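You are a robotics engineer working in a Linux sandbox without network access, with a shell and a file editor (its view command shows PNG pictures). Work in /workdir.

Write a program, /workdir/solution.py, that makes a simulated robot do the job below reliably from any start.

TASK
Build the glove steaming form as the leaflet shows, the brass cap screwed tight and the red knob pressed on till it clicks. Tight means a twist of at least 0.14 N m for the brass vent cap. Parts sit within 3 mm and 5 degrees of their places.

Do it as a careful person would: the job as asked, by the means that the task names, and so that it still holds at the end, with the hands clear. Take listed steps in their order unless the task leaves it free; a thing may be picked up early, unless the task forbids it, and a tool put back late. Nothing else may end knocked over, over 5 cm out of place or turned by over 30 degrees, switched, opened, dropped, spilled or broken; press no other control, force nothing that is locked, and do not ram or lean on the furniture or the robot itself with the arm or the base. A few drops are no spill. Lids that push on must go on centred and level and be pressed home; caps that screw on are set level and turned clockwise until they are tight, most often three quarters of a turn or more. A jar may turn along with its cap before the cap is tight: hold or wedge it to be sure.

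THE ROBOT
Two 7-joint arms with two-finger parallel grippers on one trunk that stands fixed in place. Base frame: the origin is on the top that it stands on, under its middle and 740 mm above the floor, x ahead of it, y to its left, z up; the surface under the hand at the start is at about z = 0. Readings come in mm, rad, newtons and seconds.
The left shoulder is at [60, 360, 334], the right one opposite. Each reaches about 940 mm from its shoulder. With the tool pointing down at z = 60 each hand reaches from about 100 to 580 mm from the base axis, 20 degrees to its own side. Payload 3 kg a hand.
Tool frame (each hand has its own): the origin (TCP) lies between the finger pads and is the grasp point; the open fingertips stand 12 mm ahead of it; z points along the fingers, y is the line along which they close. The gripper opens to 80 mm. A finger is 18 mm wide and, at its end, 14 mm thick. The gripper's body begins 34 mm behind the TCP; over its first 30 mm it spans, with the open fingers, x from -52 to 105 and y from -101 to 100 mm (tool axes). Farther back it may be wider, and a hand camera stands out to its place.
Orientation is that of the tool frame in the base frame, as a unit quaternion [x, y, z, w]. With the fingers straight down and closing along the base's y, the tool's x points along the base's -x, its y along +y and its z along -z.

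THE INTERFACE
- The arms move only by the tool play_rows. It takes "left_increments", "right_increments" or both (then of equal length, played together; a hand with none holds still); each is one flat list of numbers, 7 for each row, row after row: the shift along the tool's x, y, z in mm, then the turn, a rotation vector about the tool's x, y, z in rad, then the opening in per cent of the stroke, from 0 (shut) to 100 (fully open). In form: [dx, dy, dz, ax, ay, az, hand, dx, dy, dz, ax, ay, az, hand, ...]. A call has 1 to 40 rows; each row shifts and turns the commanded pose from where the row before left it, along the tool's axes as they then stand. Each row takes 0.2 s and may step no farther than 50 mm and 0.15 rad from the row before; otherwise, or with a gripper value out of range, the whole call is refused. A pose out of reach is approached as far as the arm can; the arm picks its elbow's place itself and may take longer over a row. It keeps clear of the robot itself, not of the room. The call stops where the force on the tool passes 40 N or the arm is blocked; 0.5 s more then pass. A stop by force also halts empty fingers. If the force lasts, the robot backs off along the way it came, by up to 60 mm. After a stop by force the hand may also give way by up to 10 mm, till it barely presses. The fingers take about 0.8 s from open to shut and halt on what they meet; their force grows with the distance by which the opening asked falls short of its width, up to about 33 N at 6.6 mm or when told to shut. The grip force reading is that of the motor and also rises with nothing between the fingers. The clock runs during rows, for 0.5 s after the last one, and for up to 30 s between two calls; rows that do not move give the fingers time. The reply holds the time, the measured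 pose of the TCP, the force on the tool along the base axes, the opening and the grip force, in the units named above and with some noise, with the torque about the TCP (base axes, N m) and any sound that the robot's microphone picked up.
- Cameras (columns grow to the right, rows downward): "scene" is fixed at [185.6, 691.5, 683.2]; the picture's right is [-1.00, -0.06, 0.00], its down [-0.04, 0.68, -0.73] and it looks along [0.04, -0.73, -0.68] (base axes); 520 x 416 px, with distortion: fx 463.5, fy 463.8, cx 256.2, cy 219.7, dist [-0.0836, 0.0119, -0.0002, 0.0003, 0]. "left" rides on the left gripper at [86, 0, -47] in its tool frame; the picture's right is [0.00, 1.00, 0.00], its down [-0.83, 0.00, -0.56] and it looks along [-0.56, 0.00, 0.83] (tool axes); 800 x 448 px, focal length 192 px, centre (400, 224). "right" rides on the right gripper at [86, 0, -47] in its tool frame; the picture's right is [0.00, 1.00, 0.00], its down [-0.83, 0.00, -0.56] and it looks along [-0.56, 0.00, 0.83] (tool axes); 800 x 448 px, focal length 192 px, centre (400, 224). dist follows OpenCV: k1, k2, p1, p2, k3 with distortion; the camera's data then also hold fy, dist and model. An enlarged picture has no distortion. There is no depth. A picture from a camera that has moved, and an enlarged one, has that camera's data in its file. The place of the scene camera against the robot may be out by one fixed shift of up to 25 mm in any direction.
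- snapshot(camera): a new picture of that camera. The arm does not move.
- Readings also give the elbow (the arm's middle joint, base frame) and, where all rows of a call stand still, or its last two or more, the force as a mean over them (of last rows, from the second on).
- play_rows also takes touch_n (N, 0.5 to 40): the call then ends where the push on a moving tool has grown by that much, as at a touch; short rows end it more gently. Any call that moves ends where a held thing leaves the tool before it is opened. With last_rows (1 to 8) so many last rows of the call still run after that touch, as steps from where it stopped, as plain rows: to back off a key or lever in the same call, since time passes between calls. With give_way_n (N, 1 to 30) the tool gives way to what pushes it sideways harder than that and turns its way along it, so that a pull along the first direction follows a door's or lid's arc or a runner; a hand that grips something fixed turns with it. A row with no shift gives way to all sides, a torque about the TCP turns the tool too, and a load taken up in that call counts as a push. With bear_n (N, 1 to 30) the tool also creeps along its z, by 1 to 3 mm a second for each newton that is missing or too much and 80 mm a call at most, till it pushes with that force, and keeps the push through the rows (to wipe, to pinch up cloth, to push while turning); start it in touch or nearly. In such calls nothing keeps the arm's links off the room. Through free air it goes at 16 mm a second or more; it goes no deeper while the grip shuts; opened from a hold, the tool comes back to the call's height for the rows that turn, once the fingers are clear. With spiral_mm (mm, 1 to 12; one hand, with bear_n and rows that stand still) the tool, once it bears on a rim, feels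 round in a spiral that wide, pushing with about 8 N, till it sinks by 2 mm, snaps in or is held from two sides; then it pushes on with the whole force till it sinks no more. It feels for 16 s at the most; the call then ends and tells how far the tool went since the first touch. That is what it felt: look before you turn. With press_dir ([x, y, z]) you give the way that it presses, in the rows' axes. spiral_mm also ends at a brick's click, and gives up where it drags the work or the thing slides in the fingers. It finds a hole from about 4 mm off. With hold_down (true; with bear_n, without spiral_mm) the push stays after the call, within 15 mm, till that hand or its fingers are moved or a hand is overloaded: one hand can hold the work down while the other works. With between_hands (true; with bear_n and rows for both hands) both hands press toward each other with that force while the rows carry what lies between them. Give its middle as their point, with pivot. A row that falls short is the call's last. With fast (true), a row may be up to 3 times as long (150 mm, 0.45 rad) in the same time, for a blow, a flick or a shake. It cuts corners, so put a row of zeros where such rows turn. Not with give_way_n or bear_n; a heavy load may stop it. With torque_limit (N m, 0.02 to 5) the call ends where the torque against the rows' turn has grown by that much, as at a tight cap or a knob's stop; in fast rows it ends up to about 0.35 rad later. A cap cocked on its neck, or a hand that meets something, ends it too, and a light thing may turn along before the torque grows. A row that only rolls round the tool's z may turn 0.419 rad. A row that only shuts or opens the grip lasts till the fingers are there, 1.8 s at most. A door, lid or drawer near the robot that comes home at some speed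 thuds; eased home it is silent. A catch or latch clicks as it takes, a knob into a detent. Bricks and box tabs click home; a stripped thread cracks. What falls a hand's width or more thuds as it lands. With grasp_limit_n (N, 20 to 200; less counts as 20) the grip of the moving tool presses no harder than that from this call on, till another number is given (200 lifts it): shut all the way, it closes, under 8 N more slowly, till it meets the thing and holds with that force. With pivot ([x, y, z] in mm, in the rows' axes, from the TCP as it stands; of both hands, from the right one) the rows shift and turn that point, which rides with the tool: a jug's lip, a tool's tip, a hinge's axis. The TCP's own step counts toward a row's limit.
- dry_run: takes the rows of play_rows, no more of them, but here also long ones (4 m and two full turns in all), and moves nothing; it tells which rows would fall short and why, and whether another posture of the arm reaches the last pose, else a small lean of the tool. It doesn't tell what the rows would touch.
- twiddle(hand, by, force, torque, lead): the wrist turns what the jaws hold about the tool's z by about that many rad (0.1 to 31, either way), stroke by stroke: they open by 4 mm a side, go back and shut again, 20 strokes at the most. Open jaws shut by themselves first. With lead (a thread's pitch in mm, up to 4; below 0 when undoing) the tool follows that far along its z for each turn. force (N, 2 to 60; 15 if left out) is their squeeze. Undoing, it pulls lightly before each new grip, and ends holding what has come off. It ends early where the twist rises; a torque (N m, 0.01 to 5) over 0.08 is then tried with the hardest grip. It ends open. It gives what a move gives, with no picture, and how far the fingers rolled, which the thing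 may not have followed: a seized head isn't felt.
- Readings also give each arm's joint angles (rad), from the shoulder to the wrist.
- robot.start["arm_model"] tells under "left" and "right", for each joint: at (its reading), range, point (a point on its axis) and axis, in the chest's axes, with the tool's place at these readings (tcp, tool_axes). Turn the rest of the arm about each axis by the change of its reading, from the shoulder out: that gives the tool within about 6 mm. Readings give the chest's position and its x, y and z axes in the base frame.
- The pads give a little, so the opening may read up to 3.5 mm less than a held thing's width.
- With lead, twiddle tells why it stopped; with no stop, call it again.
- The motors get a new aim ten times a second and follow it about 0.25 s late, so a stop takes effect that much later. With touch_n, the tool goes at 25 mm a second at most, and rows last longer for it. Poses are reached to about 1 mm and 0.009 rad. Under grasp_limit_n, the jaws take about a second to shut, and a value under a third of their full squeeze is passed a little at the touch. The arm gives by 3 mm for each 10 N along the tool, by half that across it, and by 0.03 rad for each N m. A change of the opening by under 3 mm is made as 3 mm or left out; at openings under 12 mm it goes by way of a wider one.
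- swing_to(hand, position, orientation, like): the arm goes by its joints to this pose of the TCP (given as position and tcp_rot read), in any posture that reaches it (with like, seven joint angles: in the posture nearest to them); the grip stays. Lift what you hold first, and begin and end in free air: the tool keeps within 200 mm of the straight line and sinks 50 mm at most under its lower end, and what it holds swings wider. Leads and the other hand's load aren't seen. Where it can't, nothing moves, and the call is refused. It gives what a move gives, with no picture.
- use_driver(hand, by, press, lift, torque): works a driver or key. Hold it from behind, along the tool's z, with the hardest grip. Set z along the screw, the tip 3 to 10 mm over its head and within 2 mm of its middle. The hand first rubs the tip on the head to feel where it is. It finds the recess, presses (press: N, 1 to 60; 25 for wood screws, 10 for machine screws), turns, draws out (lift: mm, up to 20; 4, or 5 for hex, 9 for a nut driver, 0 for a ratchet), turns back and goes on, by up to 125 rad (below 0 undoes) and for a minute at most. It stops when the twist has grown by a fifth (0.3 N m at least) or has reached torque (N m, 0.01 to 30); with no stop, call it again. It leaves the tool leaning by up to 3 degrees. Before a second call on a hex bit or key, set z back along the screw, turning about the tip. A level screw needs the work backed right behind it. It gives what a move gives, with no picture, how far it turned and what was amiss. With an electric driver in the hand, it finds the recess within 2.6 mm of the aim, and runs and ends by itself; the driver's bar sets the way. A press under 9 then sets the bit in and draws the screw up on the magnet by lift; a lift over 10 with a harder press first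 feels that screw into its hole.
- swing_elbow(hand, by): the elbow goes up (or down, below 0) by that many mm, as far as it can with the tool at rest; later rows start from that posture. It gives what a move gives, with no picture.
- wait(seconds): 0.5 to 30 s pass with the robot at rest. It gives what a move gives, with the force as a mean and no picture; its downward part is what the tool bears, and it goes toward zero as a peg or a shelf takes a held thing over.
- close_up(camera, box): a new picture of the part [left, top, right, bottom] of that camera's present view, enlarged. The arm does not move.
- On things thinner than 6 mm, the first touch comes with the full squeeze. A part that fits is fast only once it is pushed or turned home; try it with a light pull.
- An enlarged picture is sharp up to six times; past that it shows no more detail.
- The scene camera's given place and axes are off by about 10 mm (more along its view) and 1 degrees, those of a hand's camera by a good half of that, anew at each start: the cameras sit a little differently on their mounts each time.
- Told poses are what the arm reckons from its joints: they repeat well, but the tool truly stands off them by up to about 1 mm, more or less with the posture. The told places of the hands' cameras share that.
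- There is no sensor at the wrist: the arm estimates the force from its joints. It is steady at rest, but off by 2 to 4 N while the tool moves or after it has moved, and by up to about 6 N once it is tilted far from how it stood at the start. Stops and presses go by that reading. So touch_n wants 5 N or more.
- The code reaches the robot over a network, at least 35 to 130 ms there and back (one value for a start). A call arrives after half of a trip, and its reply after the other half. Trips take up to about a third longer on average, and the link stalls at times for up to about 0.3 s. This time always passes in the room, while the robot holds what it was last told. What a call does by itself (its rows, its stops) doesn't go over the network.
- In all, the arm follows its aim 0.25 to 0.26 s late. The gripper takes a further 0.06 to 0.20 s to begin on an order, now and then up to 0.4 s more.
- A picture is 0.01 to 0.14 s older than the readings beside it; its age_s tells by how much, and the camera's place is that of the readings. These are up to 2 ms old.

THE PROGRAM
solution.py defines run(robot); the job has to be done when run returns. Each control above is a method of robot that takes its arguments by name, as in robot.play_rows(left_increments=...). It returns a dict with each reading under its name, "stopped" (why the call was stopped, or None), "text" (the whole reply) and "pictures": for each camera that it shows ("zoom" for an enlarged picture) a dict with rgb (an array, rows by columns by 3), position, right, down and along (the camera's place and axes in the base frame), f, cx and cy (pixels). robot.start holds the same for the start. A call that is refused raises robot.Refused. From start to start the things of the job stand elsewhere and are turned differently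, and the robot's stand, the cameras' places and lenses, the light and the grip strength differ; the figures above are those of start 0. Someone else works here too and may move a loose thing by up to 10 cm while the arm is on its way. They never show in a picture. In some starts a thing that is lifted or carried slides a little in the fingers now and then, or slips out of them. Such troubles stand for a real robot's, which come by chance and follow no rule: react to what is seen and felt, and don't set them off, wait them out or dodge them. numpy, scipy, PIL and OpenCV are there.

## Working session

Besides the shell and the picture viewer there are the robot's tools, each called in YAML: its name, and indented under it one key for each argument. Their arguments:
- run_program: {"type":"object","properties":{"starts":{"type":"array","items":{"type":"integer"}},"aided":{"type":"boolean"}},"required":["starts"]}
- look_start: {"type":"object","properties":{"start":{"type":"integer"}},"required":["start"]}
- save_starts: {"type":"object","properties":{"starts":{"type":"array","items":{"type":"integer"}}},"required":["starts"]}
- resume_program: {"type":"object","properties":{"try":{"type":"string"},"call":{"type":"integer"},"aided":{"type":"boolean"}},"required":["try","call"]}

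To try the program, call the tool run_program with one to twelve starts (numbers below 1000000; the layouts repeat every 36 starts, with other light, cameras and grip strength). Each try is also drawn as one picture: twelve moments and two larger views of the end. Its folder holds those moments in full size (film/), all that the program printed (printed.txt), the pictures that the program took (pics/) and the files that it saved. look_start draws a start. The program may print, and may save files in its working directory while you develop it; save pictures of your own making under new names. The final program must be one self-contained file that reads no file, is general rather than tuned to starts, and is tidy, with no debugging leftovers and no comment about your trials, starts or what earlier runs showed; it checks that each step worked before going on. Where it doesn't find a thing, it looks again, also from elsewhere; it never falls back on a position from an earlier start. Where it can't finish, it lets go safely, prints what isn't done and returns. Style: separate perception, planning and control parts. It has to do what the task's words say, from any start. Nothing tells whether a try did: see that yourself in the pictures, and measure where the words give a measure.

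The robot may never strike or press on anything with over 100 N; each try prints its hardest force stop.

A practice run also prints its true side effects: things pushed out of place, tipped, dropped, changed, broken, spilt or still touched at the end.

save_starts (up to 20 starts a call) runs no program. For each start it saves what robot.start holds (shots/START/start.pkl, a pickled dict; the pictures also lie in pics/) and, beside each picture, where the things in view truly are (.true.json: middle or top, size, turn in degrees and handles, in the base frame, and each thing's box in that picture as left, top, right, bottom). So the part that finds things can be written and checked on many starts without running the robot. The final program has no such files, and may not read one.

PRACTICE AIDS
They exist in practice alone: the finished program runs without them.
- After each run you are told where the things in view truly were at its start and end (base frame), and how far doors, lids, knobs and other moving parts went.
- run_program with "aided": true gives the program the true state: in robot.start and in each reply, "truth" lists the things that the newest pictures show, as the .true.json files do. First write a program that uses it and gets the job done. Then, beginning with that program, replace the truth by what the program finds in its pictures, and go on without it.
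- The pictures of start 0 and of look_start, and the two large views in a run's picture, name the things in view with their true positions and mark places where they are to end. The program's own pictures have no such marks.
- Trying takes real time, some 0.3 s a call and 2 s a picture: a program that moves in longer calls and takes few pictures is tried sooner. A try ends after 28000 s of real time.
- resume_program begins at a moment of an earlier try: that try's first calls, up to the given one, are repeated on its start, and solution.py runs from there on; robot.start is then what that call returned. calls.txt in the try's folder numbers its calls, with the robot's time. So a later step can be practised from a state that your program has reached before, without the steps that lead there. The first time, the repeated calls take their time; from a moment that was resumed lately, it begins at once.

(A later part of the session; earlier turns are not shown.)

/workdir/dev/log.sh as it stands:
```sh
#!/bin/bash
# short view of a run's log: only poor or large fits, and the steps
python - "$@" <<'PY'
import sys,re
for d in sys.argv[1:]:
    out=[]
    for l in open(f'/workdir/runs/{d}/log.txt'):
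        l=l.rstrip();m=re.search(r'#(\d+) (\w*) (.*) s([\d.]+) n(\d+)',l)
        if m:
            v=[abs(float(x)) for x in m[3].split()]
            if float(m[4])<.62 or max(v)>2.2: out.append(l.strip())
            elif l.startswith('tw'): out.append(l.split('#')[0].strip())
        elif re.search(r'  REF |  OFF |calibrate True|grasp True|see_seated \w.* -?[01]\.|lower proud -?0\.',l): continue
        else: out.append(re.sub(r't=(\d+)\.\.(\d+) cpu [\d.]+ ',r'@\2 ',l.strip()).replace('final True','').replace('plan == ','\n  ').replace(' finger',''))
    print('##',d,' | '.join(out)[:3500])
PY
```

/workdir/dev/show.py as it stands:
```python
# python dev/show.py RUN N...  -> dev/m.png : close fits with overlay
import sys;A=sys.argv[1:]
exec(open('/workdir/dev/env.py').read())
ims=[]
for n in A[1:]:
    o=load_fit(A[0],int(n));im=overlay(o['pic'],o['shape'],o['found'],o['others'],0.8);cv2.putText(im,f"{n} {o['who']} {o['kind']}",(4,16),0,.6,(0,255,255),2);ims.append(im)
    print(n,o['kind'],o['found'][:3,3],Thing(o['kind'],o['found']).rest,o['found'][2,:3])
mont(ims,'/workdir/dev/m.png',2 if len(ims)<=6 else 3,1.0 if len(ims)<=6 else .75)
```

```bash
cd /workdir; dev/log.sh 048_start197 048_start233 048_start181 | cut -c1-420; ls runs/048_start197/film
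```

```text
## 048_start197 @22 survey | @22 
  cap  left tilt 0 cost 1.9  | @79 lower proud 4.8 | tw0.01 | #7 seated -0.1 0.1 4.3 0.1 0.1 -0.0 s0.70 n35 | @82 see_seated cap 4.3 | tw0.00     t=340 l [  77. -119.   46.] F=[-0.5, 0.0, 0.5] w=42.2 heard=None the twist at the wrist rose to the torque asked for | tw0.29 @346 screw | @348 
  knob  left tilt 0 cost 0.5  | t=396 l [ 204. -168.   63.] F=[0.9, 0.2, 2.5] w=0.0 heard='snap' stopped in row 21 (left hand): the force on the tool changed by as much as was asked; the | @397 press 0.3 True | @397 
  cuff  left tilt 45 cost 3.3 final False | @431 set_aside | @431 
  cuff  left tilt 60 cost 5.3  | #26 form 0.0 0.0 -0.0 0.0 0.0 0.0 s0.00 n0 | #27 form -7.8 -9.3 0.0 -0.0 -0.0 -5.8 s0.12 n3 | @476 
  base  left tilt -0 cost 7.2 final False | @525 slide | @541 survey | @541 
  palm  left tilt 45 cost 4.4  | @589 
  thumb lying right tilt 60 cost 4.4  | @632 lower proud -1.0 | @635 
  short  left tilt -30 cost 2.6  | @680 
  medium  left tilt 60 cost 3.3  | @717 
  medium  left tilt -30 cost 1.9  | @753 
  long  left tilt 75 cost 3.1  | The form is built.
## 048_start233 @25 survey | @25 
  cap  left tilt 0 cost 1.9  | @83 lower proud 4.4 | tw0.02 | #7 seated -0.0 -0.1 4.1 0.1 -0.3 -0.0 s0.82 n40 | @86 see_seated cap 4.1 | tw0.00     t=344 l [  77. -120.   46.] F=[-1.3, -1.1, 0.1] w=43.4 heard=None the twist at the wrist rose to the torque asked for | tw0.22 @352 screw | @353 
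  knob  left tilt 0 cost 0.5  | Trying again: the knob did not come between thes. | @392 survey | @392 
  knob  left tilt 0 cost 2.2  | #13 loose -1.2 -4.1 0.0 0.0 0.0 0.0 s0.40 n30 | @439 lower proud 1.3 | t=454 l [ 205. -167.   63.] F=[-0.8, 0.9, 2.0] w=0.0 heard='snap' stopped in row 21 (left hand): the force on the tool changed by as much as was asked; the | @456 press 0.5 True | @456 
  cuff  left tilt 45 cost 3.3 final False | t=475 l [193.  30. 128.] F=[-0.2, 2.1, -0.4] w=0.0 heard=None stopped (left hand): the held thing left the tool; the commanded pose is now the measured | Trying again: the left arm was stopped: stopped (left hand): the held thing left the tool; the commanded pose is now the measured one. | @493 survey | @493 
  cuff  left tilt -30 cost 8.6  | #22 loose 0.3 -0.6 0.1 -0.0 0.0 -0.1 s0.44 n35 | #23 loose -2.0 1.6 -0.0 -0.0 0.0 -0.1 s0.22 n18 | #24 loose 0.3 -0.7 0.0 0.0 -0.0 -0.1 s0.57 n59 | t=528 l [179.  76. 103.] F=[1.0, 0.3, 0.3] w=7.3 heard=None stopped in row 4 (left hand): the held thing left the tool; the commanded pose is now the | Trying again: the left hand was stopped: stopped in row 4 (left hand): the held thing 
  cuff  right tilt 0 cost 2.2 final False | #26 loose 0.1 -0.0 0.0 0.0 0.0 -0.1 s0.47 n34 | #27 loose -0.2 -1.2 -0.0 0.0 0.0 -0.7 s0.16 n12 | @601 set_aside | @601 
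  cuff  left tilt 60 cost 7.6  | #34 loose 1.0 -0.9 -0.0 -0.0 -0.0 0.2 s0.25 n13 | #38 form 0.0 0.0 0.0 0.0 0.0 0.0 s0.00 n0 | @655 
  base  left tilt 0 cost 7.2 final False | @708 slide | @726 survey | @726 
  palm  left tilt 45 cost 4.4  | t=757 l [327.  30. 126.] F=[0.3, -0.3, -0.2] w=0.0 heard=None stopped in row 4 (left hand): the held thing left the tool; the commanded pose is now the | Trying again: the left hand was stopped: stopped in row 4 (left hand): the held thing left the tool; the commanded pose is now the measured one. | @775 survey | @775 
  palm  right tilt 60 cost 5.1  | @825 
  thumb lying right tilt 60 cost 3.7  | #53 held -1.1 0.9 0.7 -0.1 3.1 0.1 s0.94 n47 | @856 lower proud 14.7 | t=865 r [ 199. -208.  141.] F=[1.7, 0.9, 1.4] w=20.6 heard=None stopped in row 8 (right hand): it sank and bears again, or is held from two sides; the com | @869 
  short  left tilt -30 cost 2.6  | #60 held -0.6 -0.5 23.5 0.2 2.8 0.0 s0.91 n43 | @911 lower proud 16.3 | t=916 l [ 106. -200.  198.] F=[1.2, -2.1, 0.8] w=15.4 heard=None stopped in row 8 (left hand): it sank and bears again, or is held from two sides; the comm | @920 
  medium  left tilt 60 cost 3.3  | @955 
  medium  left tilt -30 cost 1.9  | @994 
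  long  left tilt 75 cost 3.3  | The form is built.
## 048_start181 @24 survey | @24 
  cap  right tilt 15 cost 4.0  | @72 lower proud 4.0 | tw-0.01 | #7 seated -0.1 -0.0 4.0 -0.4 0.8 0.0 s0.88 n44 | @76 see_seated cap 4.0 | tw-0.01     t=271 r [136. 143.  46.] F=[0.2, 0.5, -0.3] w=42.3 heard=None the twist at the wrist rose to the torque asked for | tw0.31 @279 screw | @280 
  knob  right tilt 0 cost 0.4  | @307 lower proud 8.6 | t=314 r [273. 139.  49.] F=[-0.1, 1.5, -0.1] w=31.2 heard=None stopped in row 8 (right hand): it sank and bears again, or is held from two sides; the com | t=331 r [273. 141.  63.] F=[-0.7, -1.0, -0.8] w=0.0 heard='snap' stopped in row 22 (right hand): the force on the tool changed by as much as was asked; the | @332 press 0.6 True | @332 
  cuff  left tilt 60 cost 6.5 final False | t=364 l [242. 381.  91.] F=[-0.1, 0.5, -2.7] w=0.0 heard=None stopped in row 5 (left hand): the held thing left the tool; the commanded pose is now the | Trying again: the left hand was stopped: stopped in row 5 (left hand): the held thing left the tool; the commanded pose is now the measured one. | @390 survey | @390 
  cuff  left tilt 45 cost 9.3 final False | #19 loose -0.8 0.3 0.0 0.0 -0.0 -0.1 s0.61 n33 | #20 loose 1.0 -0.2 -0.0 -0.0 0.0 -0.0 s0.23 n12 | #22 held 2.3 -0.2 4.1 0.1 -0.0 0.3 s1.00 n75 | @448 set_aside | @448 
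  cuff  right tilt 0 cost 2.7  | #26 loose 1.6 -0.5 0.1 0.0 -0.0 0.0 s0.47 n34 | #27 loose -1.5 -1.5 0.0 -0.0 0.0 -2.0 s0.31 n23 | @495 
  palm  right tilt -30 cost 2.5  | t=512 r [181. 263. 128.] F=[0.5, 1.1, -3.8] w=0.0 heard=None stopped in row 4 (right hand): the held thing left the tool; the commanded pose is now the | Trying again: the right hand was stopped: stopped in row 4 (right hand): the held thing left the tool; the commanded pose is now the measured one. | @536 survey | @536 
  palm  right tilt -30 cost 4.2  | @593 
  thumb lying left tilt -52 cost 3.4  | @639 
  short  left tilt 30 cost 1.4  | @675 
  medium  left tilt 0 cost 2.1  | @712 
  medium  left tilt 15 cost 1.4  | @749 
  long  left tilt 45 cost 1.9  | The form is built.
00_0s.png
01_38s.png
02_65s.png
03_111s.png
04_143s.png
05_185s.png
06_246s.png
07_309s.png
08_384s.png
09_530s.png
10_655s.png
11_795s.png
```

View /workdir/runs/048_start197/film.png

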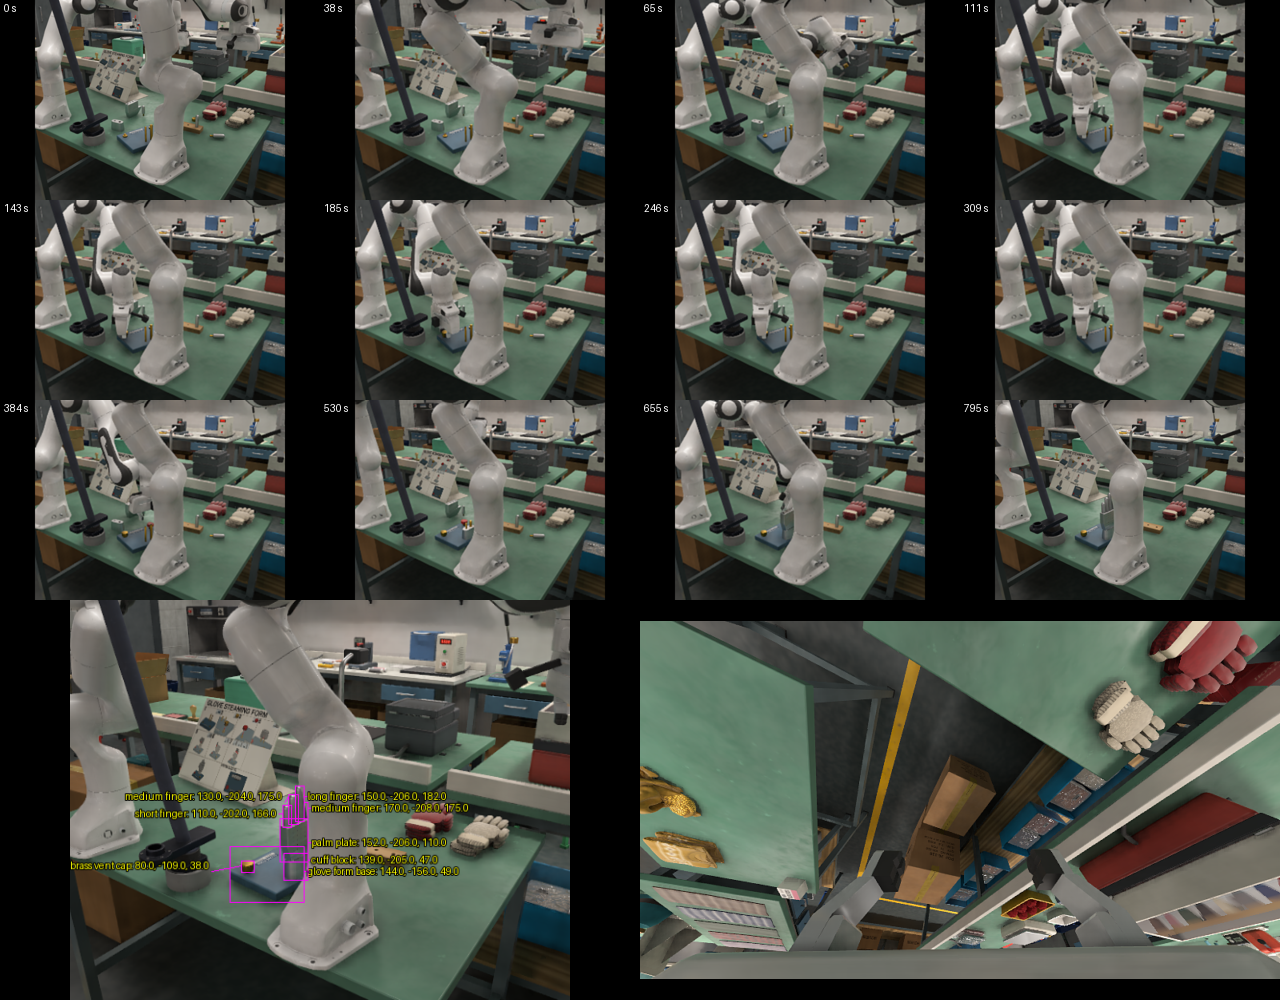

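run_program:
  starts: [165,166,167,168,169,170,171,172,173,174,175,176]

```text
start 165: the program ran to its end; ended at 2041 s after 1093 calls; force stops 1, the hardest at 42 N; side effects: none; picture: runs/049_start165/film.png
truly, at the start (base frame, mm): glove form base middle [332.0, 111.0, 49.0], turned -88.0 degrees; cuff block middle [192.0, 326.0, 23.0], turned 12.0 degrees; palm plate middle [351.0, 318.0, 41.0], turned 123.0 degrees; medium finger middle [345.0, -227.0, 46.0], turned -87.0 degrees; long finger middle [335.0, -47.0, 53.0], turned -87.0 degrees; medium finger middle [340.0, -137.0, 46.0], turned -87.0 degrees; short finger middle [293.0, -357.0, 31.0], turned 87.0 degrees; thick thumb middle [192.0, -34.0, 11.0], turned -64.0 degrees; brass vent cap middle [466.0, -41.0, 8.0], turned 123.0 degrees; banded glove pair middle [582.0, -386.0, 30.0], turned -91.0 degrees; banded glove pair middle [577.0, -379.0, 10.0], turned -97.0 degrees; banded glove pair middle [590.0, -229.0, 30.0], turned -86.0 degrees; banded glove pair middle [591.0, -231.0, 10.0], turned -84.0 degrees; leaflet middle [569.0, 441.0, 133.0], turned -92.0 degrees
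truly, at the end (base frame, mm): glove form base middle [332.0, 111.0, 49.0], turned -88.0 degrees; cuff block middle [382.0, 112.0, 47.0], turned -88.0 degrees; palm plate middle [382.0, 125.0, 110.0], turned -89.0 degrees; medium finger middle [382.0, 142.0, 175.0], turned -6.0 degrees; long finger middle [382.0, 123.0, 182.0], turned 45.0 degrees; medium finger middle [382.0, 103.0, 175.0], turned 34.0 degrees; short finger middle [382.0, 82.0, 166.0], turned 134.0 degrees; thick thumb middle [381.0, 166.0, 128.0], turned -17.0 degrees; valve knob middle [289.0, 177.0, 41.0], turned 159.0 degrees; brass vent cap middle [294.0, 41.0, 38.0], turned 142.0 degrees
the right arm does not get to where it is wanted. / the right hand was stopped: stopped in row 5 (right hand): t / the left arm does not get to where it is wanted. / the left arm was stopped: stopped (left hand): the force on  / no short finger was found. / The form is built.

start 166: the program ran to its end; ended at 826 s after 495 calls; force stops 0; side effects: none; picture: runs/049_start166/film.png
truly, at the start (base frame, mm): glove form base middle [351.0, 302.0, 49.0], turned 103.0 degrees; cuff block middle [53.0, 212.0, 23.0], turned -49.0 degrees; palm plate middle [153.0, 195.0, 41.0], turned 78.0 degrees; medium finger middle [211.0, -335.0, 46.0], turned -101.0 degrees; long finger middle [247.0, -158.0, 53.0], turned -101.0 degrees; medium finger middle [229.0, -246.0, 46.0], turned -101.0 degrees; short finger middle [438.0, -266.0, 31.0], turned -58.0 degrees; thick thumb middle [469.0, -57.0, 11.0], turned 121.0 degrees; valve knob middle [314.0, -57.0, 9.0], turned -110.0 degrees; brass vent cap middle [163.0, 18.0, 8.0], turned -172.0 degrees; leaflet middle [577.0, 356.0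, 133.0], turned -85.0 degrees; banded glove pair middle [590.0, -279.0, 30.0], turned -86.0 degrees; banded glove pair middle [591.0, -281.0, 10.0], turned -84.0 degrees; banded glove pair middle [582.0, -436.0, 30.0], turned -91.0 degrees; banded glove pair middle [577.0, -429.0, 10.0], turned -97.0 degrees
truly, at the end (base frame, mm): glove form base middle [351.0, 302.0, 49.0], turned 103.0 degrees; cuff block middle [302.0, 291.0, 47.0], turned 103.0 degrees; palm plate middle [305.0, 280.0, 110.0], turned 102.0 degrees; medium finger middle [309.0, 262.0, 175.0], turned -151.0 degrees; long finger middle [304.0, 282.0, 182.0], turned -122.0 degrees; medium finger middle [300.0, 302.0, 175.0], turned -166.0 degrees; short finger middle [296.0, 321.0, 166.0], turned -89.0 degrees; thick thumb middle [314.0, 239.0, 128.0], turned -153.0 degrees; valve knob middle [405.0, 245.0, 41.0], turned 68.0 degrees; brass vent cap middle [375.0, 378.0, 38.0], turned 21.0 degrees
the left arm does not get to where it is wanted. / The form is built.

start 167: the program ran to its end; ended at 981 s after 620 calls; force stops 0; side effects: none; picture: runs/049_start167/film.png
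truly, at the start (base frame, mm): glove form base middle [409.0, -42.0, 49.0], turned -178.0 degrees; cuff block middle [301.0, 233.0, 23.0], turned 127.0 degrees; palm plate middle [378.0, 171.0, 41.0], turned 80.0 degrees; medium finger middle [350.0, -360.0, 46.0], turned -90.0 degrees; long finger middle [350.0, -180.0, 53.0], turned -90.0 degrees; medium finger middle [350.0, -270.0, 46.0], turned -90.0 degrees; short finger middle [419.0, -167.0, 31.0], turned 17.0 degrees; thick thumb middle [420.0, -369.0, 11.0], turned 120.0 degrees; leaflet middle [574.0, 307.0, 133.0], turned -96.0 degrees; banded glove pair middle [590.0, -329.0, 30.0], turned -86.0 degrees; finger rack middle [350.0, -270.0, 11.0], turned -90.0 degrees; banded glove pair middle [591.0, -331.0, 10.0], turned -84.0 degrees; banded glove pair middle [582.0, -486.0, 30.0], turned -91.0 degrees; banded glove pair middle [577.0, -479.0, 10.0], turned -97.0 degrees
truly, at the end (base frame, mm): glove form base middle [409.0, -42.0, 49.0], turned -178.0 degrees; cuff block middle [411.0, -92.0, 47.0], turned -178.0 degrees; palm plate middle [424.0, -92.0, 110.0], turned -179.0 degrees; medium finger middle [441.0, -91.0, 175.0], turned -117.0 degrees; long finger middle [421.0, -92.0, 182.0], turned -42.0 degrees; medium finger middle [401.0, -92.0, 175.0], turned -57.0 degrees; short finger middle [381.0, -92.0, 166.0], turned 18.0 degrees; thick thumb middle [465.0, -90.0, 128.0], turned -77.0 degrees; valve knob middle [475.0, 1.0, 41.0], turned 55.0 degrees; brass vent cap middle [339.0, -4.0, 38.0], turned 27.0 degrees
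the knob did not come between the fingers. / the left arm does not get to where it is wanted. / the left arm does not get to where it is wanted. / the right arm does not get to where it is wanted. / the right arm was stopped: stopped (right hand): the held th / The form is built.

start 168: the program ran to its end; ended at 639 s after 419 calls; force stops 0; side effects: none; picture: runs/049_start168/film.png
truly, at the start (base frame, mm): glove form base middle [330.0, -19.0, 49.0], turned -45.0 degrees; cuff block middle [150.0, 59.0, 23.0], turned -79.0 degrees; palm plate middle [375.0, 255.0, 41.0], turned -90.0 degrees; medium finger middle [413.0, -370.0, 46.0], turned -62.0 degrees; long finger middle [328.0, -211.0, 53.0], turned -62.0 degrees; medium finger middle [371.0, -291.0, 46.0], turned -62.0 degrees; short finger middle [150.0, -122.0, 31.0], turned 174.0 degrees; thick thumb middle [147.0, -32.0, 11.0], turned 68.0 degrees; valve knob middle [81.0, -156.0, 9.0], turned -79.0 degrees; brass vent cap middle [102.0, -101.0, 8.0], turned 119.0 degrees; leaflet middle [594.0, 228.0, 133.0], turned -91.0 degrees; banded glove pair middle [590.0, -329.0, 30.0], turned -86.0 degrees; finger rack middle [371.0, -291.0, 11.0], turned -62.0 degrees; banded glove pair middle [591.0, -331.0, 10.0], turned -84.0 degrees; banded glove pair middle [582.0, -486.0, 30.0], turned -91.0 degrees; banded glove pair middle [577.0, -479.0, 10.0], turned -97.0 degrees
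truly, at the end (base frame, mm): glove form base middle [330.0, -19.0, 49.0], turned -45.0 degrees; cuff block middle [365.0, 17.0, 47.0], turned -45.0 degrees; palm plate middle [356.0, 25.0, 110.0], turned -45.0 degrees; medium finger middle [343.0, 37.0, 175.0], turned 117.0 degrees; long finger middle [357.0, 23.0, 182.0], turned 92.0 degrees; medium finger middle [372.0, 9.0, 175.0], turned -46.0 degrees; short finger middle [387.0, -5.0, 166.0], turned 129.0 degrees; thick thumb middle [327.0, 54.0, 128.0], turned 61.0 degrees; valve knob middle [253.0, 0.0, 41.0], turned -78.0 degrees; brass vent cap middle [350.0, -95.0, 38.0], turned 179.0 degrees
The form is built.

start 169: the program ran to its end; ended at 739 s after 464 calls; force stops 0; side effects: none; picture: runs/049_start169/film.png
truly, at the start (base frame, mm): glove form base middle [390.0, 59.0, 49.0], turned -177.0 degrees; cuff block middle [172.0, 232.0, 23.0], turned -100.0 degrees; palm plate middle [317.0, 264.0, 41.0], turned -31.0 degrees; medium finger middle [295.0, -247.0, 46.0], turned -88.0 degrees; long finger middle [288.0, -67.0, 53.0], turned -88.0 degrees; medium finger middle [291.0, -157.0, 46.0], turned -88.0 degrees; short finger middle [246.0, 37.0, 31.0], turned -137.0 degrees; thick thumb middle [191.0, -206.0, 11.0], turned 82.0 degrees; valve knob middle [270.0, 178.0, 9.0], turned 104.0 degrees; brass vent cap middle [390.0, -335.0, 8.0], turned 4.0 degrees; leaflet middle [531.0, 401.0, 133.0], turned -80.0 degrees; banded glove pair middle [590.0, -229.0, 30.0], turned -86.0 degrees; banded glove pair middle [591.0, -230.0, 10.0], turned -84.0 degrees; finger rack middle [291.0, -157.0, 11.0], turned -88.0 degrees
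truly, at the end (base frame, mm): glove form base middle [390.0, 59.0, 49.0], turned -177.0 degrees; cuff block middle [392.0, 9.0, 47.0], turned -178.0 degrees; palm plate middle [405.0, 9.0, 110.0], turned -176.0 degrees; medium finger middle [423.0, 11.0, 175.0], turned -133.0 degrees; long finger middle [402.0, 9.0, 182.0], turned 48.0 degrees; medium finger middle [383.0, 8.0, 175.0], turned -61.0 degrees; short finger middle [363.0, 6.0, 166.0], turned -75.0 degrees; thick thumb middle [447.0, 13.0, 128.0], turned -28.0 degrees; valve knob middle [456.0, 102.0, 41.0], turned 47.0 degrees; brass vent cap middle [320.0, 95.0, 38.0], turned 36.0 degrees
The form is built.

start 170: the program ran to its end; ended at 808 s after 501 calls; force stops 0; side effects: none; picture: runs/049_start170/film.png
truly, at the start (base frame, mm): glove form base middle [187.0, 9.0, 49.0], turned 91.0 degrees; cuff block middle [370.0, 179.0, 23.0], turned -97.0 degrees; palm plate middle [208.0, 202.0, 41.0], turned -50.0 degrees; medium finger middle [309.0, -285.0, 46.0], turned -104.0 degrees; long finger middle [352.0, -111.0, 53.0], turned -104.0 degrees; medium finger middle [330.0, -198.0, 46.0], turned -104.0 degrees; short finger middle [96.0, -127.0, 31.0], turned 129.0 degrees; thick thumb middle [178.0, -274.0, 11.0], turned -121.0 degrees; valve knob middle [411.0, -42.0, 9.0], turned -23.0 degrees; brass vent cap middle [374.0, 31.0, 8.0], turned -111.0 degrees; banded glove pair middle [590.0, -329.0, 30.0], turned -86.0 degrees; banded glove pair middle [591.0, -331.0, 10.0], turned -84.0 degrees; leaflet middle [516.0, 258.0, 133.0], turned -89.0 degrees; banded glove pair middle [582.0, -486.0, 30.0], turned -91.0 degrees; banded glove pair middle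 [577.0, -479.0, 10.0], turned -97.0 degrees; finger rack middle [330.0, -198.0, 11.0], turned -104.0 degrees
truly, at the end (base frame, mm): glove form base middle [187.0, 9.0, 49.0], turned 91.0 degrees; cuff block middle [137.0, 8.0, 47.0], turned 91.0 degrees; palm plate middle [138.0, -4.0, 110.0], turned 92.0 degrees; medium finger middle [138.0, -22.0, 175.0], turned -89.0 degrees; long finger middle [138.0, -2.0, 182.0], turned 149.0 degrees; medium finger middle [136.0, 18.0, 175.0], turned 48.0 degrees; short finger middle [137.0, 38.0, 166.0], turned -153.0 degrees; thick thumb middle [139.0, -46.0, 128.0], turned -171.0 degrees; valve knob middle [228.0, -59.0, 41.0], turned 53.0 degrees; brass vent cap middle [226.0, 77.0, 38.0], turned -50.0 degrees
the knob is not where it was. / The form is built.

start 171: the program ran to its end; ended at 620 s after 403 calls; force stops 0; side effects: none; picture: runs/049_start171/film.png
truly, at the start (base frame, mm): glove form base middle [337.0, 168.0, 49.0], turned 51.0 degrees; cuff block middle [328.0, 360.0, 23.0], turned -55.0 degrees; palm plate middle [414.0, 371.0, 41.0], turned 96.0 degrees; medium finger middle [269.0, -200.0, 46.0], turned -102.0 degrees; long finger middle [305.0, -24.0, 53.0], turned -102.0 degrees; medium finger middle [287.0, -112.0, 46.0], turned -102.0 degrees; short finger middle [351.0, -350.0, 31.0], turned -81.0 degrees; valve knob middle [399.0, -314.0, 9.0], turned -143.0 degrees; brass vent cap middle [140.0, 142.0, 8.0], turned -5.0 degrees; leaflet middle [577.0, 440.0, 133.0], turned -88.0 degrees; banded glove pair middle [590.0, -229.0, 30.0], turned -86.0 degrees; banded glove pair middle [582.0, -386.0, 30.0], turned -91.0 degrees; banded glove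 pair middle [591.0, -231.0, 10.0], turned -84.0 degrees; banded glove pair middle [577.0, -379.0, 10.0], turned -97.0 degrees
truly, at the end (base frame, mm): glove form base middle [337.0, 168.0, 49.0], turned 51.0 degrees; cuff block middle [298.0, 199.0, 47.0], turned 51.0 degrees; palm plate middle [290.0, 190.0, 110.0], turned 50.0 degrees; medium finger middle [279.0, 176.0, 175.0], turned 81.0 degrees; long finger middle [292.0, 192.0, 182.0], turned -99.0 degrees; medium finger middle [305.0, 207.0, 175.0], turned -99.0 degrees; short finger middle [317.0, 222.0, 166.0], turned 150.0 degrees; thick thumb middle [264.0, 158.0, 128.0], turned 156.0 degrees; valve knob middle [325.0, 90.0, 41.0], turned 178.0 degrees; brass vent cap middle [411.0, 195.0, 38.0], turned -29.0 degrees
The form is built.

start 172: the program ran to its end; ended at 745 s after 496 calls; force stops 1, the hardest at 40 N; side effects: none; picture: runs/049_start172/film.png
truly, at the start (base frame, mm): glove form base middle [175.0, -16.0, 49.0], turned 13.0 degrees; cuff block middle [180.0, 181.0, 23.0], turned 88.0 degrees; palm plate middle [442.0, 23.0, 41.0], turned -152.0 degrees; medium finger middle [350.0, -360.0, 46.0], turned -90.0 degrees; long finger middle [350.0, -180.0, 53.0], turned -90.0 degrees; medium finger middle [350.0, -270.0, 46.0], turned -90.0 degrees; short finger middle [286.0, -324.0, 31.0], turned 60.0 degrees; thick thumb middle [264.0, -240.0, 11.0], turned -12.0 degrees; valve knob middle [199.0, -174.0, 9.0], turned 17.0 degrees; brass vent cap middle [341.0, -81.0, 8.0], turned -162.0 degrees; banded glove pair middle [582.0, -485.0, 30.0], turned -91.0 degrees; banded glove pair middle [577.0, -478.0, 10.0], turned -97.0 degrees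; banded glove pair middle [590.0, -329.0, 30.0], turned -86.0 degrees; banded glove pair middle [591.0, -330.0, 10.0], turned -84.0 degrees; finger rack middle [350.0, -270.0, 11.0], turned -90.0 degrees; leaflet middle [444.0, 348.0, 133.0], turned -89.0 degrees
truly, at the end (base frame, mm): glove form base middle [175.0, -16.0, 49.0], turned 13.0 degrees; cuff block middle [164.0, 33.0, 47.0], turned 13.0 degrees; palm plate middle [152.0, 30.0, 110.0], turned 13.0 degrees; medium finger middle [134.0, 26.0, 175.0], turned 149.0 degrees; long finger middle [154.0, 31.0, 182.0], turned -47.0 degrees; medium finger middle [173.0, 35.0, 175.0], turned 147.0 degrees; short finger middle [193.0, 39.0, 166.0], turned -113.0 degrees; thick thumb middle [111.0, 20.0, 128.0], turned -40.0 degrees; valve knob middle [117.0, -70.0, 41.0], turned -15.0 degrees; brass vent cap middle [250.0, -40.0, 38.0], turned -163.0 degrees
the thumb does not sit in the fingers as it did. / the thumb does not sit in the fingers as it did. / The form is built.

start 173: the program ran to its end; ended at 612 s after 403 calls; force stops 0; side effects: none; picture: runs/049_start173/film.png
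truly, at the start (base frame, mm): glove form base middle [224.0, -44.0, 49.0], turned 109.0 degrees; cuff block middle [376.0, 34.0, 23.0], turned -67.0 degrees; palm plate middle [373.0, 128.0, 41.0], turned 21.0 degrees; medium finger middle [394.0, -448.0, 46.0], turned -88.0 degrees; long finger middle [389.0, -268.0, 53.0], turned -88.0 degrees; medium finger middle [391.0, -358.0, 46.0], turned -88.0 degrees; short finger middle [331.0, -221.0, 31.0], turned 7.0 degrees; thick thumb middle [397.0, -119.0, 11.0], turned 96.0 degrees; valve knob middle [266.0, -281.0, 9.0], turned 88.0 degrees; brass vent cap middle [167.0, -276.0, 8.0], turned -77.0 degrees; banded glove pair middle [590.0, -379.0, 30.0], turned -86.0 degrees; finger rack middle [391.0, -358.0, 11.0], turned -88.0 degrees; banded glove pair middle [591.0, -380.0, 10.0], turned -84.0 degrees; banded glove pair middle [582.0, -535.0, 30.0], turned -91.0 degrees; banded glove pair middle [577.0, -528.0, 10.0], turned -97.0 degrees; leaflet middle [589.0, 229.0, 133.0], turned -97.0 degrees
truly, at the end (base frame, mm): glove form base middle [224.0, -44.0, 49.0], turned 109.0 degrees; cuff block middle [177.0, -60.0, 47.0], turned 109.0 degrees; palm plate middle [181.0, -72.0, 110.0], turned 110.0 degrees; medium finger middle [187.0, -89.0, 175.0], turned 124.0 degrees; long finger middle [181.0, -70.0, 182.0], turned -72.0 degrees; medium finger middle [173.0, -52.0, 175.0], turned -116.0 degrees; short finger middle [166.0, -33.0, 166.0], turned -76.0 degrees; thick thumb middle [195.0, -111.0, 128.0], turned -146.0 degrees; brass vent cap middle [240.0, 33.0, 38.0], turned 157.0 degrees
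The form is built.

start 174: the program ran to its end; ended at 825 s after 537 calls; force stops 0; side effects: none; picture: runs/049_start174/film.png
truly, at the start (base frame, mm): glove form base middle [183.0, 8.0, 49.0], turned 17.0 degrees; cuff block middle [358.0, 44.0, 23.0], turned -125.0 degrees; palm plate middle [216.0, 217.0, 41.0], turned -51.0 degrees; medium finger middle [310.0, -431.0, 46.0], turned -91.0 degrees; long finger middle [313.0, -251.0, 53.0], turned -91.0 degrees; medium finger middle [312.0, -341.0, 46.0], turned -91.0 degrees; short finger middle [57.0, -132.0, 31.0], turned -61.0 degrees; thick thumb middle [160.0, -267.0, 11.0], turned 94.0 degrees; valve knob middle [477.0, -250.0, 9.0], turned 70.0 degrees; brass vent cap middle [248.0, -161.0, 8.0], turned 100.0 degrees; banded glove pair middle [540.0, -379.0, 30.0], turned -86.0 degrees; banded glove pair middle [541.0, -381.0, 10.0], turned -84.0 degrees; banded glove pair middle [532.0, -536.0, 30.0], turned -91.0 degrees; banded glove pair middle [527.0, -528.0, 10.0], turned -97.0 degrees; leaflet middle [530.0, 269.0, 133.0], turned -88.0 degrees; finger rack middle [312.0, -341.0, 11.0], turned -91.0 degrees
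truly, at the end (base frame, mm): glove form base middle [183.0, 8.0, 49.0], turned 17.0 degrees; cuff block middle [167.0, 56.0, 47.0], turned 18.0 degrees; palm plate middle [156.0, 52.0, 110.0], turned 17.0 degrees; medium finger middle [139.0, 47.0, 175.0], turned 98.0 degrees; long finger middle [158.0, 53.0, 182.0], turned -88.0 degrees; medium finger middle [177.0, 59.0, 175.0], turned -133.0 degrees; short finger middle [197.0, 65.0, 166.0], turned -103.0 degrees; thick thumb middle [116.0, 40.0, 128.0], turned -114.0 degrees; valve knob middle [130.0, -50.0, 41.0], turned -93.0 degrees; brass vent cap middle [259.0, -10.0, 38.0], turned 74.0 degrees
the thumb is not where it was. / the thumb is not in the fingers. / The form is built.

start 175: the program ran to its end; ended at 719 s after 469 calls; force stops 0; side effects: none; picture: runs/049_start175/film.png
truly, at the start (base frame, mm): glove form base middle [417.0, -12.0, 49.0], turned -178.0 degrees; cuff block middle [342.0, 202.0, 23.0], turned -155.0 degrees; palm plate middle [223.0, 178.0, 41.0], turned -112.0 degrees; medium finger middle [354.0, -313.0, 46.0], turned -106.0 degrees; long finger middle [402.0, -140.0, 53.0], turned -106.0 degrees; medium finger middle [378.0, -226.0, 46.0], turned -106.0 degrees; short finger middle [196.0, -182.0, 31.0], turned -50.0 degrees; thick thumb middle [313.0, -427.0, 11.0], turned -114.0 degrees; valve knob middle [261.0, -116.0, 9.0], turned -16.0 degrees; brass vent cap middle [274.0, 28.0, 8.0], turned -166.0 degrees; leaflet middle [534.0, 376.0, 133.0], turned -88.0 degrees; banded glove pair middle [590.0, -329.0, 30.0], turned -86.0 degrees; finger rack middle [378.0, -226.0, 11.0], turned -106.0 degrees; banded glove pair middle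 [591.0, -330.0, 10.0], turned -84.0 degrees; banded glove pair middle [582.0, -485.0, 30.0], turned -91.0 degrees; banded glove pair middle [577.0, -478.0, 10.0], turned -97.0 degrees
truly, at the end (base frame, mm): glove form base middle [417.0, -12.0, 49.0], turned -178.0 degrees; cuff block middle [419.0, -61.0, 47.0], turned -178.0 degrees; palm plate middle [432.0, -61.0, 110.0], turned -178.0 degrees; medium finger middle [449.0, -60.0, 175.0], turned -147.0 degrees; long finger middle [429.0, -62.0, 182.0], turned -58.0 degrees; medium finger middle [410.0, -62.0, 175.0], turned -119.0 degrees; short finger middle [389.0, -63.0, 166.0], turned 40.0 degrees; thick thumb middle [473.0, -59.0, 128.0], turned 58.0 degrees; valve knob middle [484.0, 31.0, 41.0], turned -57.0 degrees; brass vent cap middle [348.0, 25.0, 38.0], turned -132.0 degrees
the knob is not where it was. / The form is built.

start 176: the program ran to its end; ended at 755 s after 422 calls; force stops 0; side effects: none; picture: runs/049_start176/film.png
truly, at the start (base frame, mm): glove form base middle [364.0, 68.0, 49.0], turned 178.0 degrees; cuff block middle [299.0, 223.0, 23.0], turned 105.0 degrees; palm plate middle [192.0, 118.0, 41.0], turned 9.0 degrees; medium finger middle [347.0, -312.0, 46.0], turned -84.0 degrees; long finger middle [327.0, -133.0, 53.0], turned -84.0 degrees; medium finger middle [337.0, -222.0, 46.0], turned -84.0 degrees; short finger middle [311.0, -44.0, 31.0], turned 49.0 degrees; thick thumb middle [58.0, -107.0, 11.0], turned 71.0 degrees; valve knob middle [210.0, 39.0, 9.0], turned 107.0 degrees; brass vent cap middle [424.0, -227.0, 8.0], turned 133.0 degrees; leaflet middle [564.0, 439.0, 133.0], turned -84.0 degrees; banded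 glove pair middle [590.0, -229.0, 30.0], turned -86.0 degrees; banded glove pair middle [591.0, -231.0, 10.0], turned -84.0 degrees; banded glove pair middle [582.0, -386.0, 30.0], turned -91.0 degrees; finger rack middle [337.0, -222.0, 11.0], turned -84.0 degrees; banded glove pair middle [577.0, -379.0, 10.0], turned -97.0 degrees
truly, at the end (base frame, mm): glove form base middle [364.0, 62.0, 49.0], turned 175.0 degrees; cuff block middle [360.0, 12.0, 47.0], turned 176.0 degrees; palm plate middle [372.0, 11.0, 110.0], turned 176.0 degrees; medium finger middle [390.0, 9.0, 175.0], turned -62.0 degrees; long finger middle [370.0, 11.0, 182.0], turned -110.0 degrees; medium finger middle [350.0, 13.0, 175.0], turned -16.0 degrees; short finger middle [330.0, 14.0, 166.0], turned 104.0 degrees; thick thumb middle [414.0, 8.0, 128.0], turned -109.0 degrees; valve knob middle [435.0, 96.0, 41.0], turned 57.0 degrees; brass vent cap middle [299.0, 107.0, 38.0], turned 115.0 degrees
The form is built.
```

```bash
cd /workdir; sed -i 's/\[:3500\]/[:7000]/' dev/log.sh; dev/log.sh 049_start165 | cut -c1-900
```

```text
## 049_start165 @26 survey | @26 
  cap  right tilt 0 cost 0.7  | @69 lower proud 4.5 | tw0.00 | #7 seated -0.1 -0.2 4.3 -0.0 -0.8 -0.0 s0.75 n36 | @72 see_seated cap 4.3 | tw0.01     t=340 r [295.  42.  46.] F=[0.3, -0.4, 0.2] w=42.2 heard=None the twist at the wrist rose to the torque asked for | tw0.20 @348 screw | @349 
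  knob  right tilt 0 cost 0.6  | @378 lower proud 1.0 | t=394 r [289. 177.  63.] F=[0.0, -0.6, 3.3] w=0.0 heard='snap' stopped in row 23 (right hand): the force on the tool changed by as much as was asked; the | @395 press 0.4 True | @395 
  cuff  right tilt -45 cost 9.9 final False | noreach [182.14 323.72  42.9 ] [ 0.69  0.15 -0.71] [ 0.62  1.42  1.16  1.09 -0.45  1.46 -1.81] right hand would fall short: row 1, 2, 3, 4, 5 (row 1: the arm would meet the robot's body; short by 3.0 mm and 0.07 rad; no clear posture reaches the last pose from here; it does with the tool turned | Trying again: the right arm does not get to where it is wanted. | @419 
  palm  right tilt 0 cost 1.7 final False | @478 set_aside | @478 
  palm  right tilt 0 cost 2.0 final False | @535 set_aside | @535 
  palm  right tilt 0 cost 2.0 final False | @589 set_aside | @589 
  palm  right tilt 0 cost 2.0 final False | @646 set_aside | @646 
  palm  right tilt 0 cost 2.0 final False | @698 set_aside | @698 
  palm  right tilt 0 cost 2.0 final False | @755 set_aside | @755 
  palm  right tilt 0 cost 2.0 final False | @811 set_aside | @811 
  palm  right tilt 0 cost 2.0 final False | @868 set_aside | @868 
  palm  right tilt 0 cost 2.0 final False | @924 set_aside | @924 
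  palm  right tilt 0 cost 2.0 final False | @978 set_aside | @978 
  palm  right tilt 0 cost 2.0 final False | @1035 set_aside | @1035 
  palm  right tilt 0 cost 2.0 final False | @1092 set_aside | @1092 
  palm  right tilt 0 cost 2.0 final False | @1146 set_aside | @1146 
  palm  right tilt 0 cost 2.0 final False | @1202 set_aside | @1202 
  palm  right tilt 0 cost 2.0 final False | @1258 set_aside | @1258 
  palm  right tilt 0 cost 2.0 final False | @1314 set_aside | @1314 
  palm  right tilt 0 cost 2.0 final False | @1368 set_aside | @1368 
  palm  right tilt 0 cost 2.0 final False | @1421 set_aside | @1421 
  palm  right tilt 0 cost 2.0 final False | @1477 set_aside | @1477 
  palm  right tilt 0 cost 2.0 final False | @1534 set_aside | @1534 
  palm  right tilt 0 cost 2.0 final False | t=1576 r [340. 336. 128.] F=[-0.2, 0.5, 1.4] w=0.0 heard=None stopped in row 5 (right hand): the held thing left the tool; the commanded pose is now the | Trying again: the right hand was stopped: stopped in row 5 (right hand): the held thing left the tool; the commanded pose is now the measured one. | SURVEY missing ['short', 'medium'] [] | @1595 survey | @1595 
  palm  left tilt 45 cost 5.0 final False | @1656 set_aside | @1656 
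  cuff  left tilt 60 cost 4.7 final False | @1698 lower proud 2.5 | @1700 set_aside | @1700 
  cuff  left tilt 0 cost 2.4  | @1743 
  palm  left tilt 15 cost 4.1  | noreach [323.4  459.94  68.88] [ 0.97 -0.    0.26] [-1.14 -0.06  0.43  2.8  -2.34 -0.28 -1.48] left hand would fall short: row 3, 4 (row 3: joint 4 at its end (1 is at the shoulder); short by 18.0 mm and 0.0 rad; another posture of the arm reaches the last pose) | Trying again: the left arm does not get to where it is wanted. | @1751 
  palm  left tilt 30 cost 4.8  | t=1768 l [666. 274. 286.] F=[4.3, 1.3, 2.6] w=80.0 heard=None stopped (left hand): the force on the tool passed its limit at 42 N (the readings are from | Trying again: the left arm was stopped: stopped (left hand): the force on the tool passed its limit at 42 N (the readings are from after the stop); the commanded pose is now the measured one. | @1778 
  palm  left tilt 30 cost 5.8  | @1820 
  thumb lying left tilt 90 cost 5.2  | Trying again: no short was found. | @1878 survey | @1878 
  short  right tilt 52 cost 2.2  | @1919 
  medium  left tilt 0 cost 1.2  | @1963 
  medium  left tilt 0 cost 0.9  | @1998 
  long  left tilt 0 cost 2.0  | The form is built.
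```

```bash
cd /workdir; dev/log.sh 049_start172 049_start176 | cut -c1-700 | grep -n "##\|thumb\|cap \|form\|force"; grep -n "force on\|passed\|stopped" runs/049_start172/log.txt | cut -c1-200; grep -n " form " runs/049_start176/log.txt | cut -c1-80
```

```text
1:## 049_start172 @21 survey | @21 
2:  cap  left tilt 0 cost 1.6  | @70 lower proud 4.6 | tw0.03 | #7 seated -0.0 -0.8 3.4 1.1 0.2 0.0 s0.73 n33 | @73 see_seated cap 3.4 | tw-0.01     t=231 l [250. -40.  45.] F=[-1.3, -0.2, 0.5] w=42.7 heard=None the twist at the wrist rose to the torque asked for | tw0.27 @238 screw | @239 
3:  knob  left tilt 0 cost 0.8  | t=282 l [118. -70.  63.] F=[-0.4, -0.3, -1.8] w=0.0 heard='snap' stopped in row 13 (left hand): the force on the tool passed its limit at 40 N (the reading | @283 press 0.3 True | @283 
6:  thumb lying left tilt 110* cost 8.3 final False | #31 loose 0.1 0.2 -0.0 -0.0 0.0 -2.4 s0.62 n40 | @395 grasp False w=79.9 | @395 
7:  thumb lying left tilt 110* cost 7.4 final False | #33 held -2.0 -0.2 15.4 0.1 -2.8 -0.2 s0.78 n38 | #34 held 0.3 -0.1 -1.0 0.0 0.3 -0.2 s0.45 n21 | #35 held 0.4 0.1 -2.7 -0.0 0.4 -0.0 s0.60 n28 | Trying again: the thumb does not sit in thes as it did. | #36 held 0.2 -0.6 -5.2 0.1 0.2 0.1 s0.79 n34 | #37 held 0.1 -0.1 0.6 0.0 -0.0 -0.0 s0.59 n27 | #38 held 0.5 0.3 -1.8 -0.0 0.2 0.3 s0.55 n24 | #39 held 1.6 0.7 -5.6 -0.1 1.1 0.4 s0.93 n43 | Trying again: the thumb does not sit in thes as it did. | @456 set_aside | @456 
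8:  thumb lying right tilt 60 cost 3.2 final False | @488 grasp False w=79.9 | @488 
9:  thumb lying right tilt 60 cost 2.5 final False | @535 set_aside | @535 
10:  thumb  right tilt 15 cost 1.6  | @570 
14:  long  left tilt 45 cost 2.4  | The form is built.
15:## 049_start176 @25 survey | @25 
16:  cap  right tilt 0 cost 1.6  | @77 lower proud 4.8 | tw0.00 | #7 seated -0.2 0.1 4.1 -0.1 -0.1 0.0 s0.70 n35 | @80 see_seated cap 4.1 | tw0.00     t=156 r [298. 109.  47.] F=[0.8, 1.7, -0.2] w=42.4 heard=None the twist at the wrist rose to the torque asked for | tw0.01     t=228 r [298. 108.  46.] F=[2.8, 2.0, 2.5] w=43.5 heard=None the twist at the wrist rose to the torque asked for | tw0.03     t=308 r [298. 107.  46.] F=[2.0, 2.0, 1.1] w=64.5 heard=None the twist at the wrist rose to the torque asked for | tw-0.02     t=382 r [297. 107.  43.] F=[0.4, 1.2, -0.2] w=42.4 heard=None the twist at the wrist rose to the torque asked for | tw0.01     t=412 r [297. 108.  45.] F=[2.9, 1.3, -0.3] w
17:  knob  right tilt 0 cost 0.7  | t=472 r [434.  96.  62.] F=[1.2, 2.9, 2.7] w=0.0 heard='snap' stopped in row 23 (right hand): the force on the tool changed by as much as was asked; the | @473 press 0.2 True | @473 
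20:  thumb lying left tilt -52 cost 3.2  | @599 
21:  short  left tilt -15 cost 1.8  | #41 form 0.2 -0.1 0.1 -0.0 0.0 0.2 s0.58 n148 | @640 
24:  long  left tilt 0 cost 1.7  | The form is built.
30:    t=282 l [118. -70.  63.] F=[-0.4, -0.3, -1.8] w=0.0 heard='snap' stopped in row 13 (left hand): the force on the tool passed its limit at 40 N (the reading
9:    #4 form 0.8 0.1 0.0 -0.0 0.0 0.1 s0.96 n79
12:tw0.00     #6 form 0.1 0.1 0.1 -0.0 0.0 0.1 s1.00 n40
15:    #8 form -0.7 -0.1 -0.2 0.0 -0.0 -0.1 s0.94 n49
22:    #9 form 0.3 -5.9 -0.0 0.0 0.0 -2.6 s0.96 n51
30:    #14 form 0.4 0.3 0.1 -0.0 -0.0 -0.1 s0.97 n78
33:    #16 form -0.7 -0.2 0.0 -0.0 -0.0 0.1 s1.00 n39
41:    #20 form 1.0 -0.1 0.0 0.0 -0.0 0.1 s0.92 n83
44:    #22 form -0.5 0.0 0.1 -0.0 -0.0 -0.2 s0.89 n82
52:    #27 form -0.5 0.4 -0.3 -0.0 0.0 0.1 s0.83 n138
55:    #29 form -0.2 -0.1 -0.1 -0.0 0.0 -0.2 s0.86 n92
63:    #34 form 0.8 -0.1 -0.4 -0.0 -0.0 -0.0 s0.64 n172
66:    #36 form -0.1 -0.1 -0.1 -0.0 0.0 0.1 s0.73 n182
74:    #41 form 0.2 -0.1 0.1 -0.0 0.0 0.2 s0.58 n148
77:    #43 form -0.3 -0.4 0.2 -0.0 -0.0 0.4 s0.64 n160
85:    #48 form 0.0 0.6 0.2 0.0 -0.0 -0.4 s0.78 n165
88:    #50 form 0.2 -0.4 0.0 -0.0 -0.0 0.0 s0.87 n146
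96:    #55 form -0.1 0.4 0.2 0.0 -0.0 -0.0 s0.69 n225
99:    #57 form 0.1 0.3 0.0 0.0 -0.0 0.0 s0.69 n207
107:    #62 form 0.4 -0.3 0.0 0.0 -0.0 -0.1 s0.68 n251
110:    #64 form -0.4 -0.3 0.1 0.0 -0.0 0.0 s0.72 n258
113:The form is built.
```

```bash
cd /workdir; export OMP_NUM_THREADS=1; python dev/show.py 049_start172 32 33 36 39 2>&1 | tail -4; grep -n "t=17[4-9]\|REF\|OFF" runs/049_start165/log.txt | tail -12 | cut -c1-330; echo; sed -n 10,22p runs/049_start176/log.txt | cut -c1-250
```

```text
32 thumb [ 271.78 -205.72   10.95] lying [-1.  0.  0.]
33 thumb [ 253.15 -197.77   56.69] lying [ 1.   -0.   -0.05]
36 thumb [406.08 -20.9   67.25] lying [ 0.97 -0.26  0.02]
39 thumb [407.24 -20.64  20.21] lying [1.   0.   0.02]
33:  REF r [ 0.61  1.42  1.1   1.08 -0.24  1.33 -1.26] [ 0.63  1.43  1.18  1.08 -0.47  1.48 -1.87] [182. 324. 103.] it found no way there; nothing moved
34:  REF r [ 0.62  1.44  1.15  1.08 -0.38  1.41 -1.56] [ 0.63  1.43  1.18  1.08 -0.47  1.48 -1.87] [182. 324. 103.] it found no way there; nothing moved
35:  REF r [ 0.63  1.43  1.16  1.07 -0.42  1.45 -1.72] [ 0.63  1.43  1.18  1.08 -0.47  1.48 -1.87] [182. 324. 103.] it found no way there; nothing moved
232:t=1742..1743 cpu 0.2 see_seated cuff -0.3
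233:t=1743..1743 cpu 2.2 plan == palm  left tilt 15 cost 4.1 final True
237:t=1751..1751 cpu 2.2 plan == palm  left tilt 30 cost 4.8 final True
238:  OFF l [-1.64  1.04  2.12  2.35 -2.78  0.59 -0.9 ] [ 1.35 -0.85 -0.94  2.33 -2.85  0.52 -0.63]
239:    t=1768 l [666. 274. 286.] F=[4.3, 1.3, 2.6] w=80.0 heard=None stopped (left hand): the force on the tool passed its limit at 42 N (the readings are from
241:t=1778..1778 cpu 2.1 plan == palm  left tilt 30 cost 5.8 final True
243:t=1778..1793 cpu 0.2 grasp True w=24.0
245:  REF l [-2.    1.09  1.61  2.65 -1.    1.61  0.55] [-1.14  0.12  1.34  2.32  0.16  1.75  1.06] [353. 255. 253.] it found no way there; nothing moved

    #5 held 0.0 -0.0 0.0 -0.0 -0.1 -0.0 s0.90 n26
t=67..77 cpu 0.1 lower proud 4.8
tw0.00     #6 form 0.1 0.1 0.1 -0.0 0.0 0.1 s1.00 n40
    #7 seated -0.2 0.1 4.1 -0.1 -0.1 0.0 s0.70 n35
t=79..80 cpu 0.2 see_seated cap 4.1
    #8 form -0.7 -0.1 -0.2 0.0 -0.0 -0.1 s0.94 n49
tw0.00     t=156 r [298. 109.  47.] F=[0.8, 1.7, -0.2] w=42.4 heard=None the twist at the wrist rose to the torque asked for
tw0.01     t=228 r [298. 108.  46.] F=[2.8, 2.0, 2.5] w=43.5 heard=None the twist at the wrist rose to the torque asked for
tw0.03     t=308 r [298. 107.  46.] F=[2.0, 2.0, 1.1] w=64.5 heard=None the twist at the wrist rose to the torque asked for
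tw-0.02     t=382 r [297. 107.  43.] F=[0.4, 1.2, -0.2] w=42.4 heard=None the twist at the wrist rose to the torque asked for
tw0.01     t=412 r [297. 108.  45.] F=[2.9, 1.3, -0.3] w=42.7 heard=None the twist at the wrist rose to the torque asked for
tw0.21 t=80..421 cpu 1.1 screw 
    #9 form 0.3 -5.9 -0.0 0.0 0.0 -2.6 s0.96 n51
```

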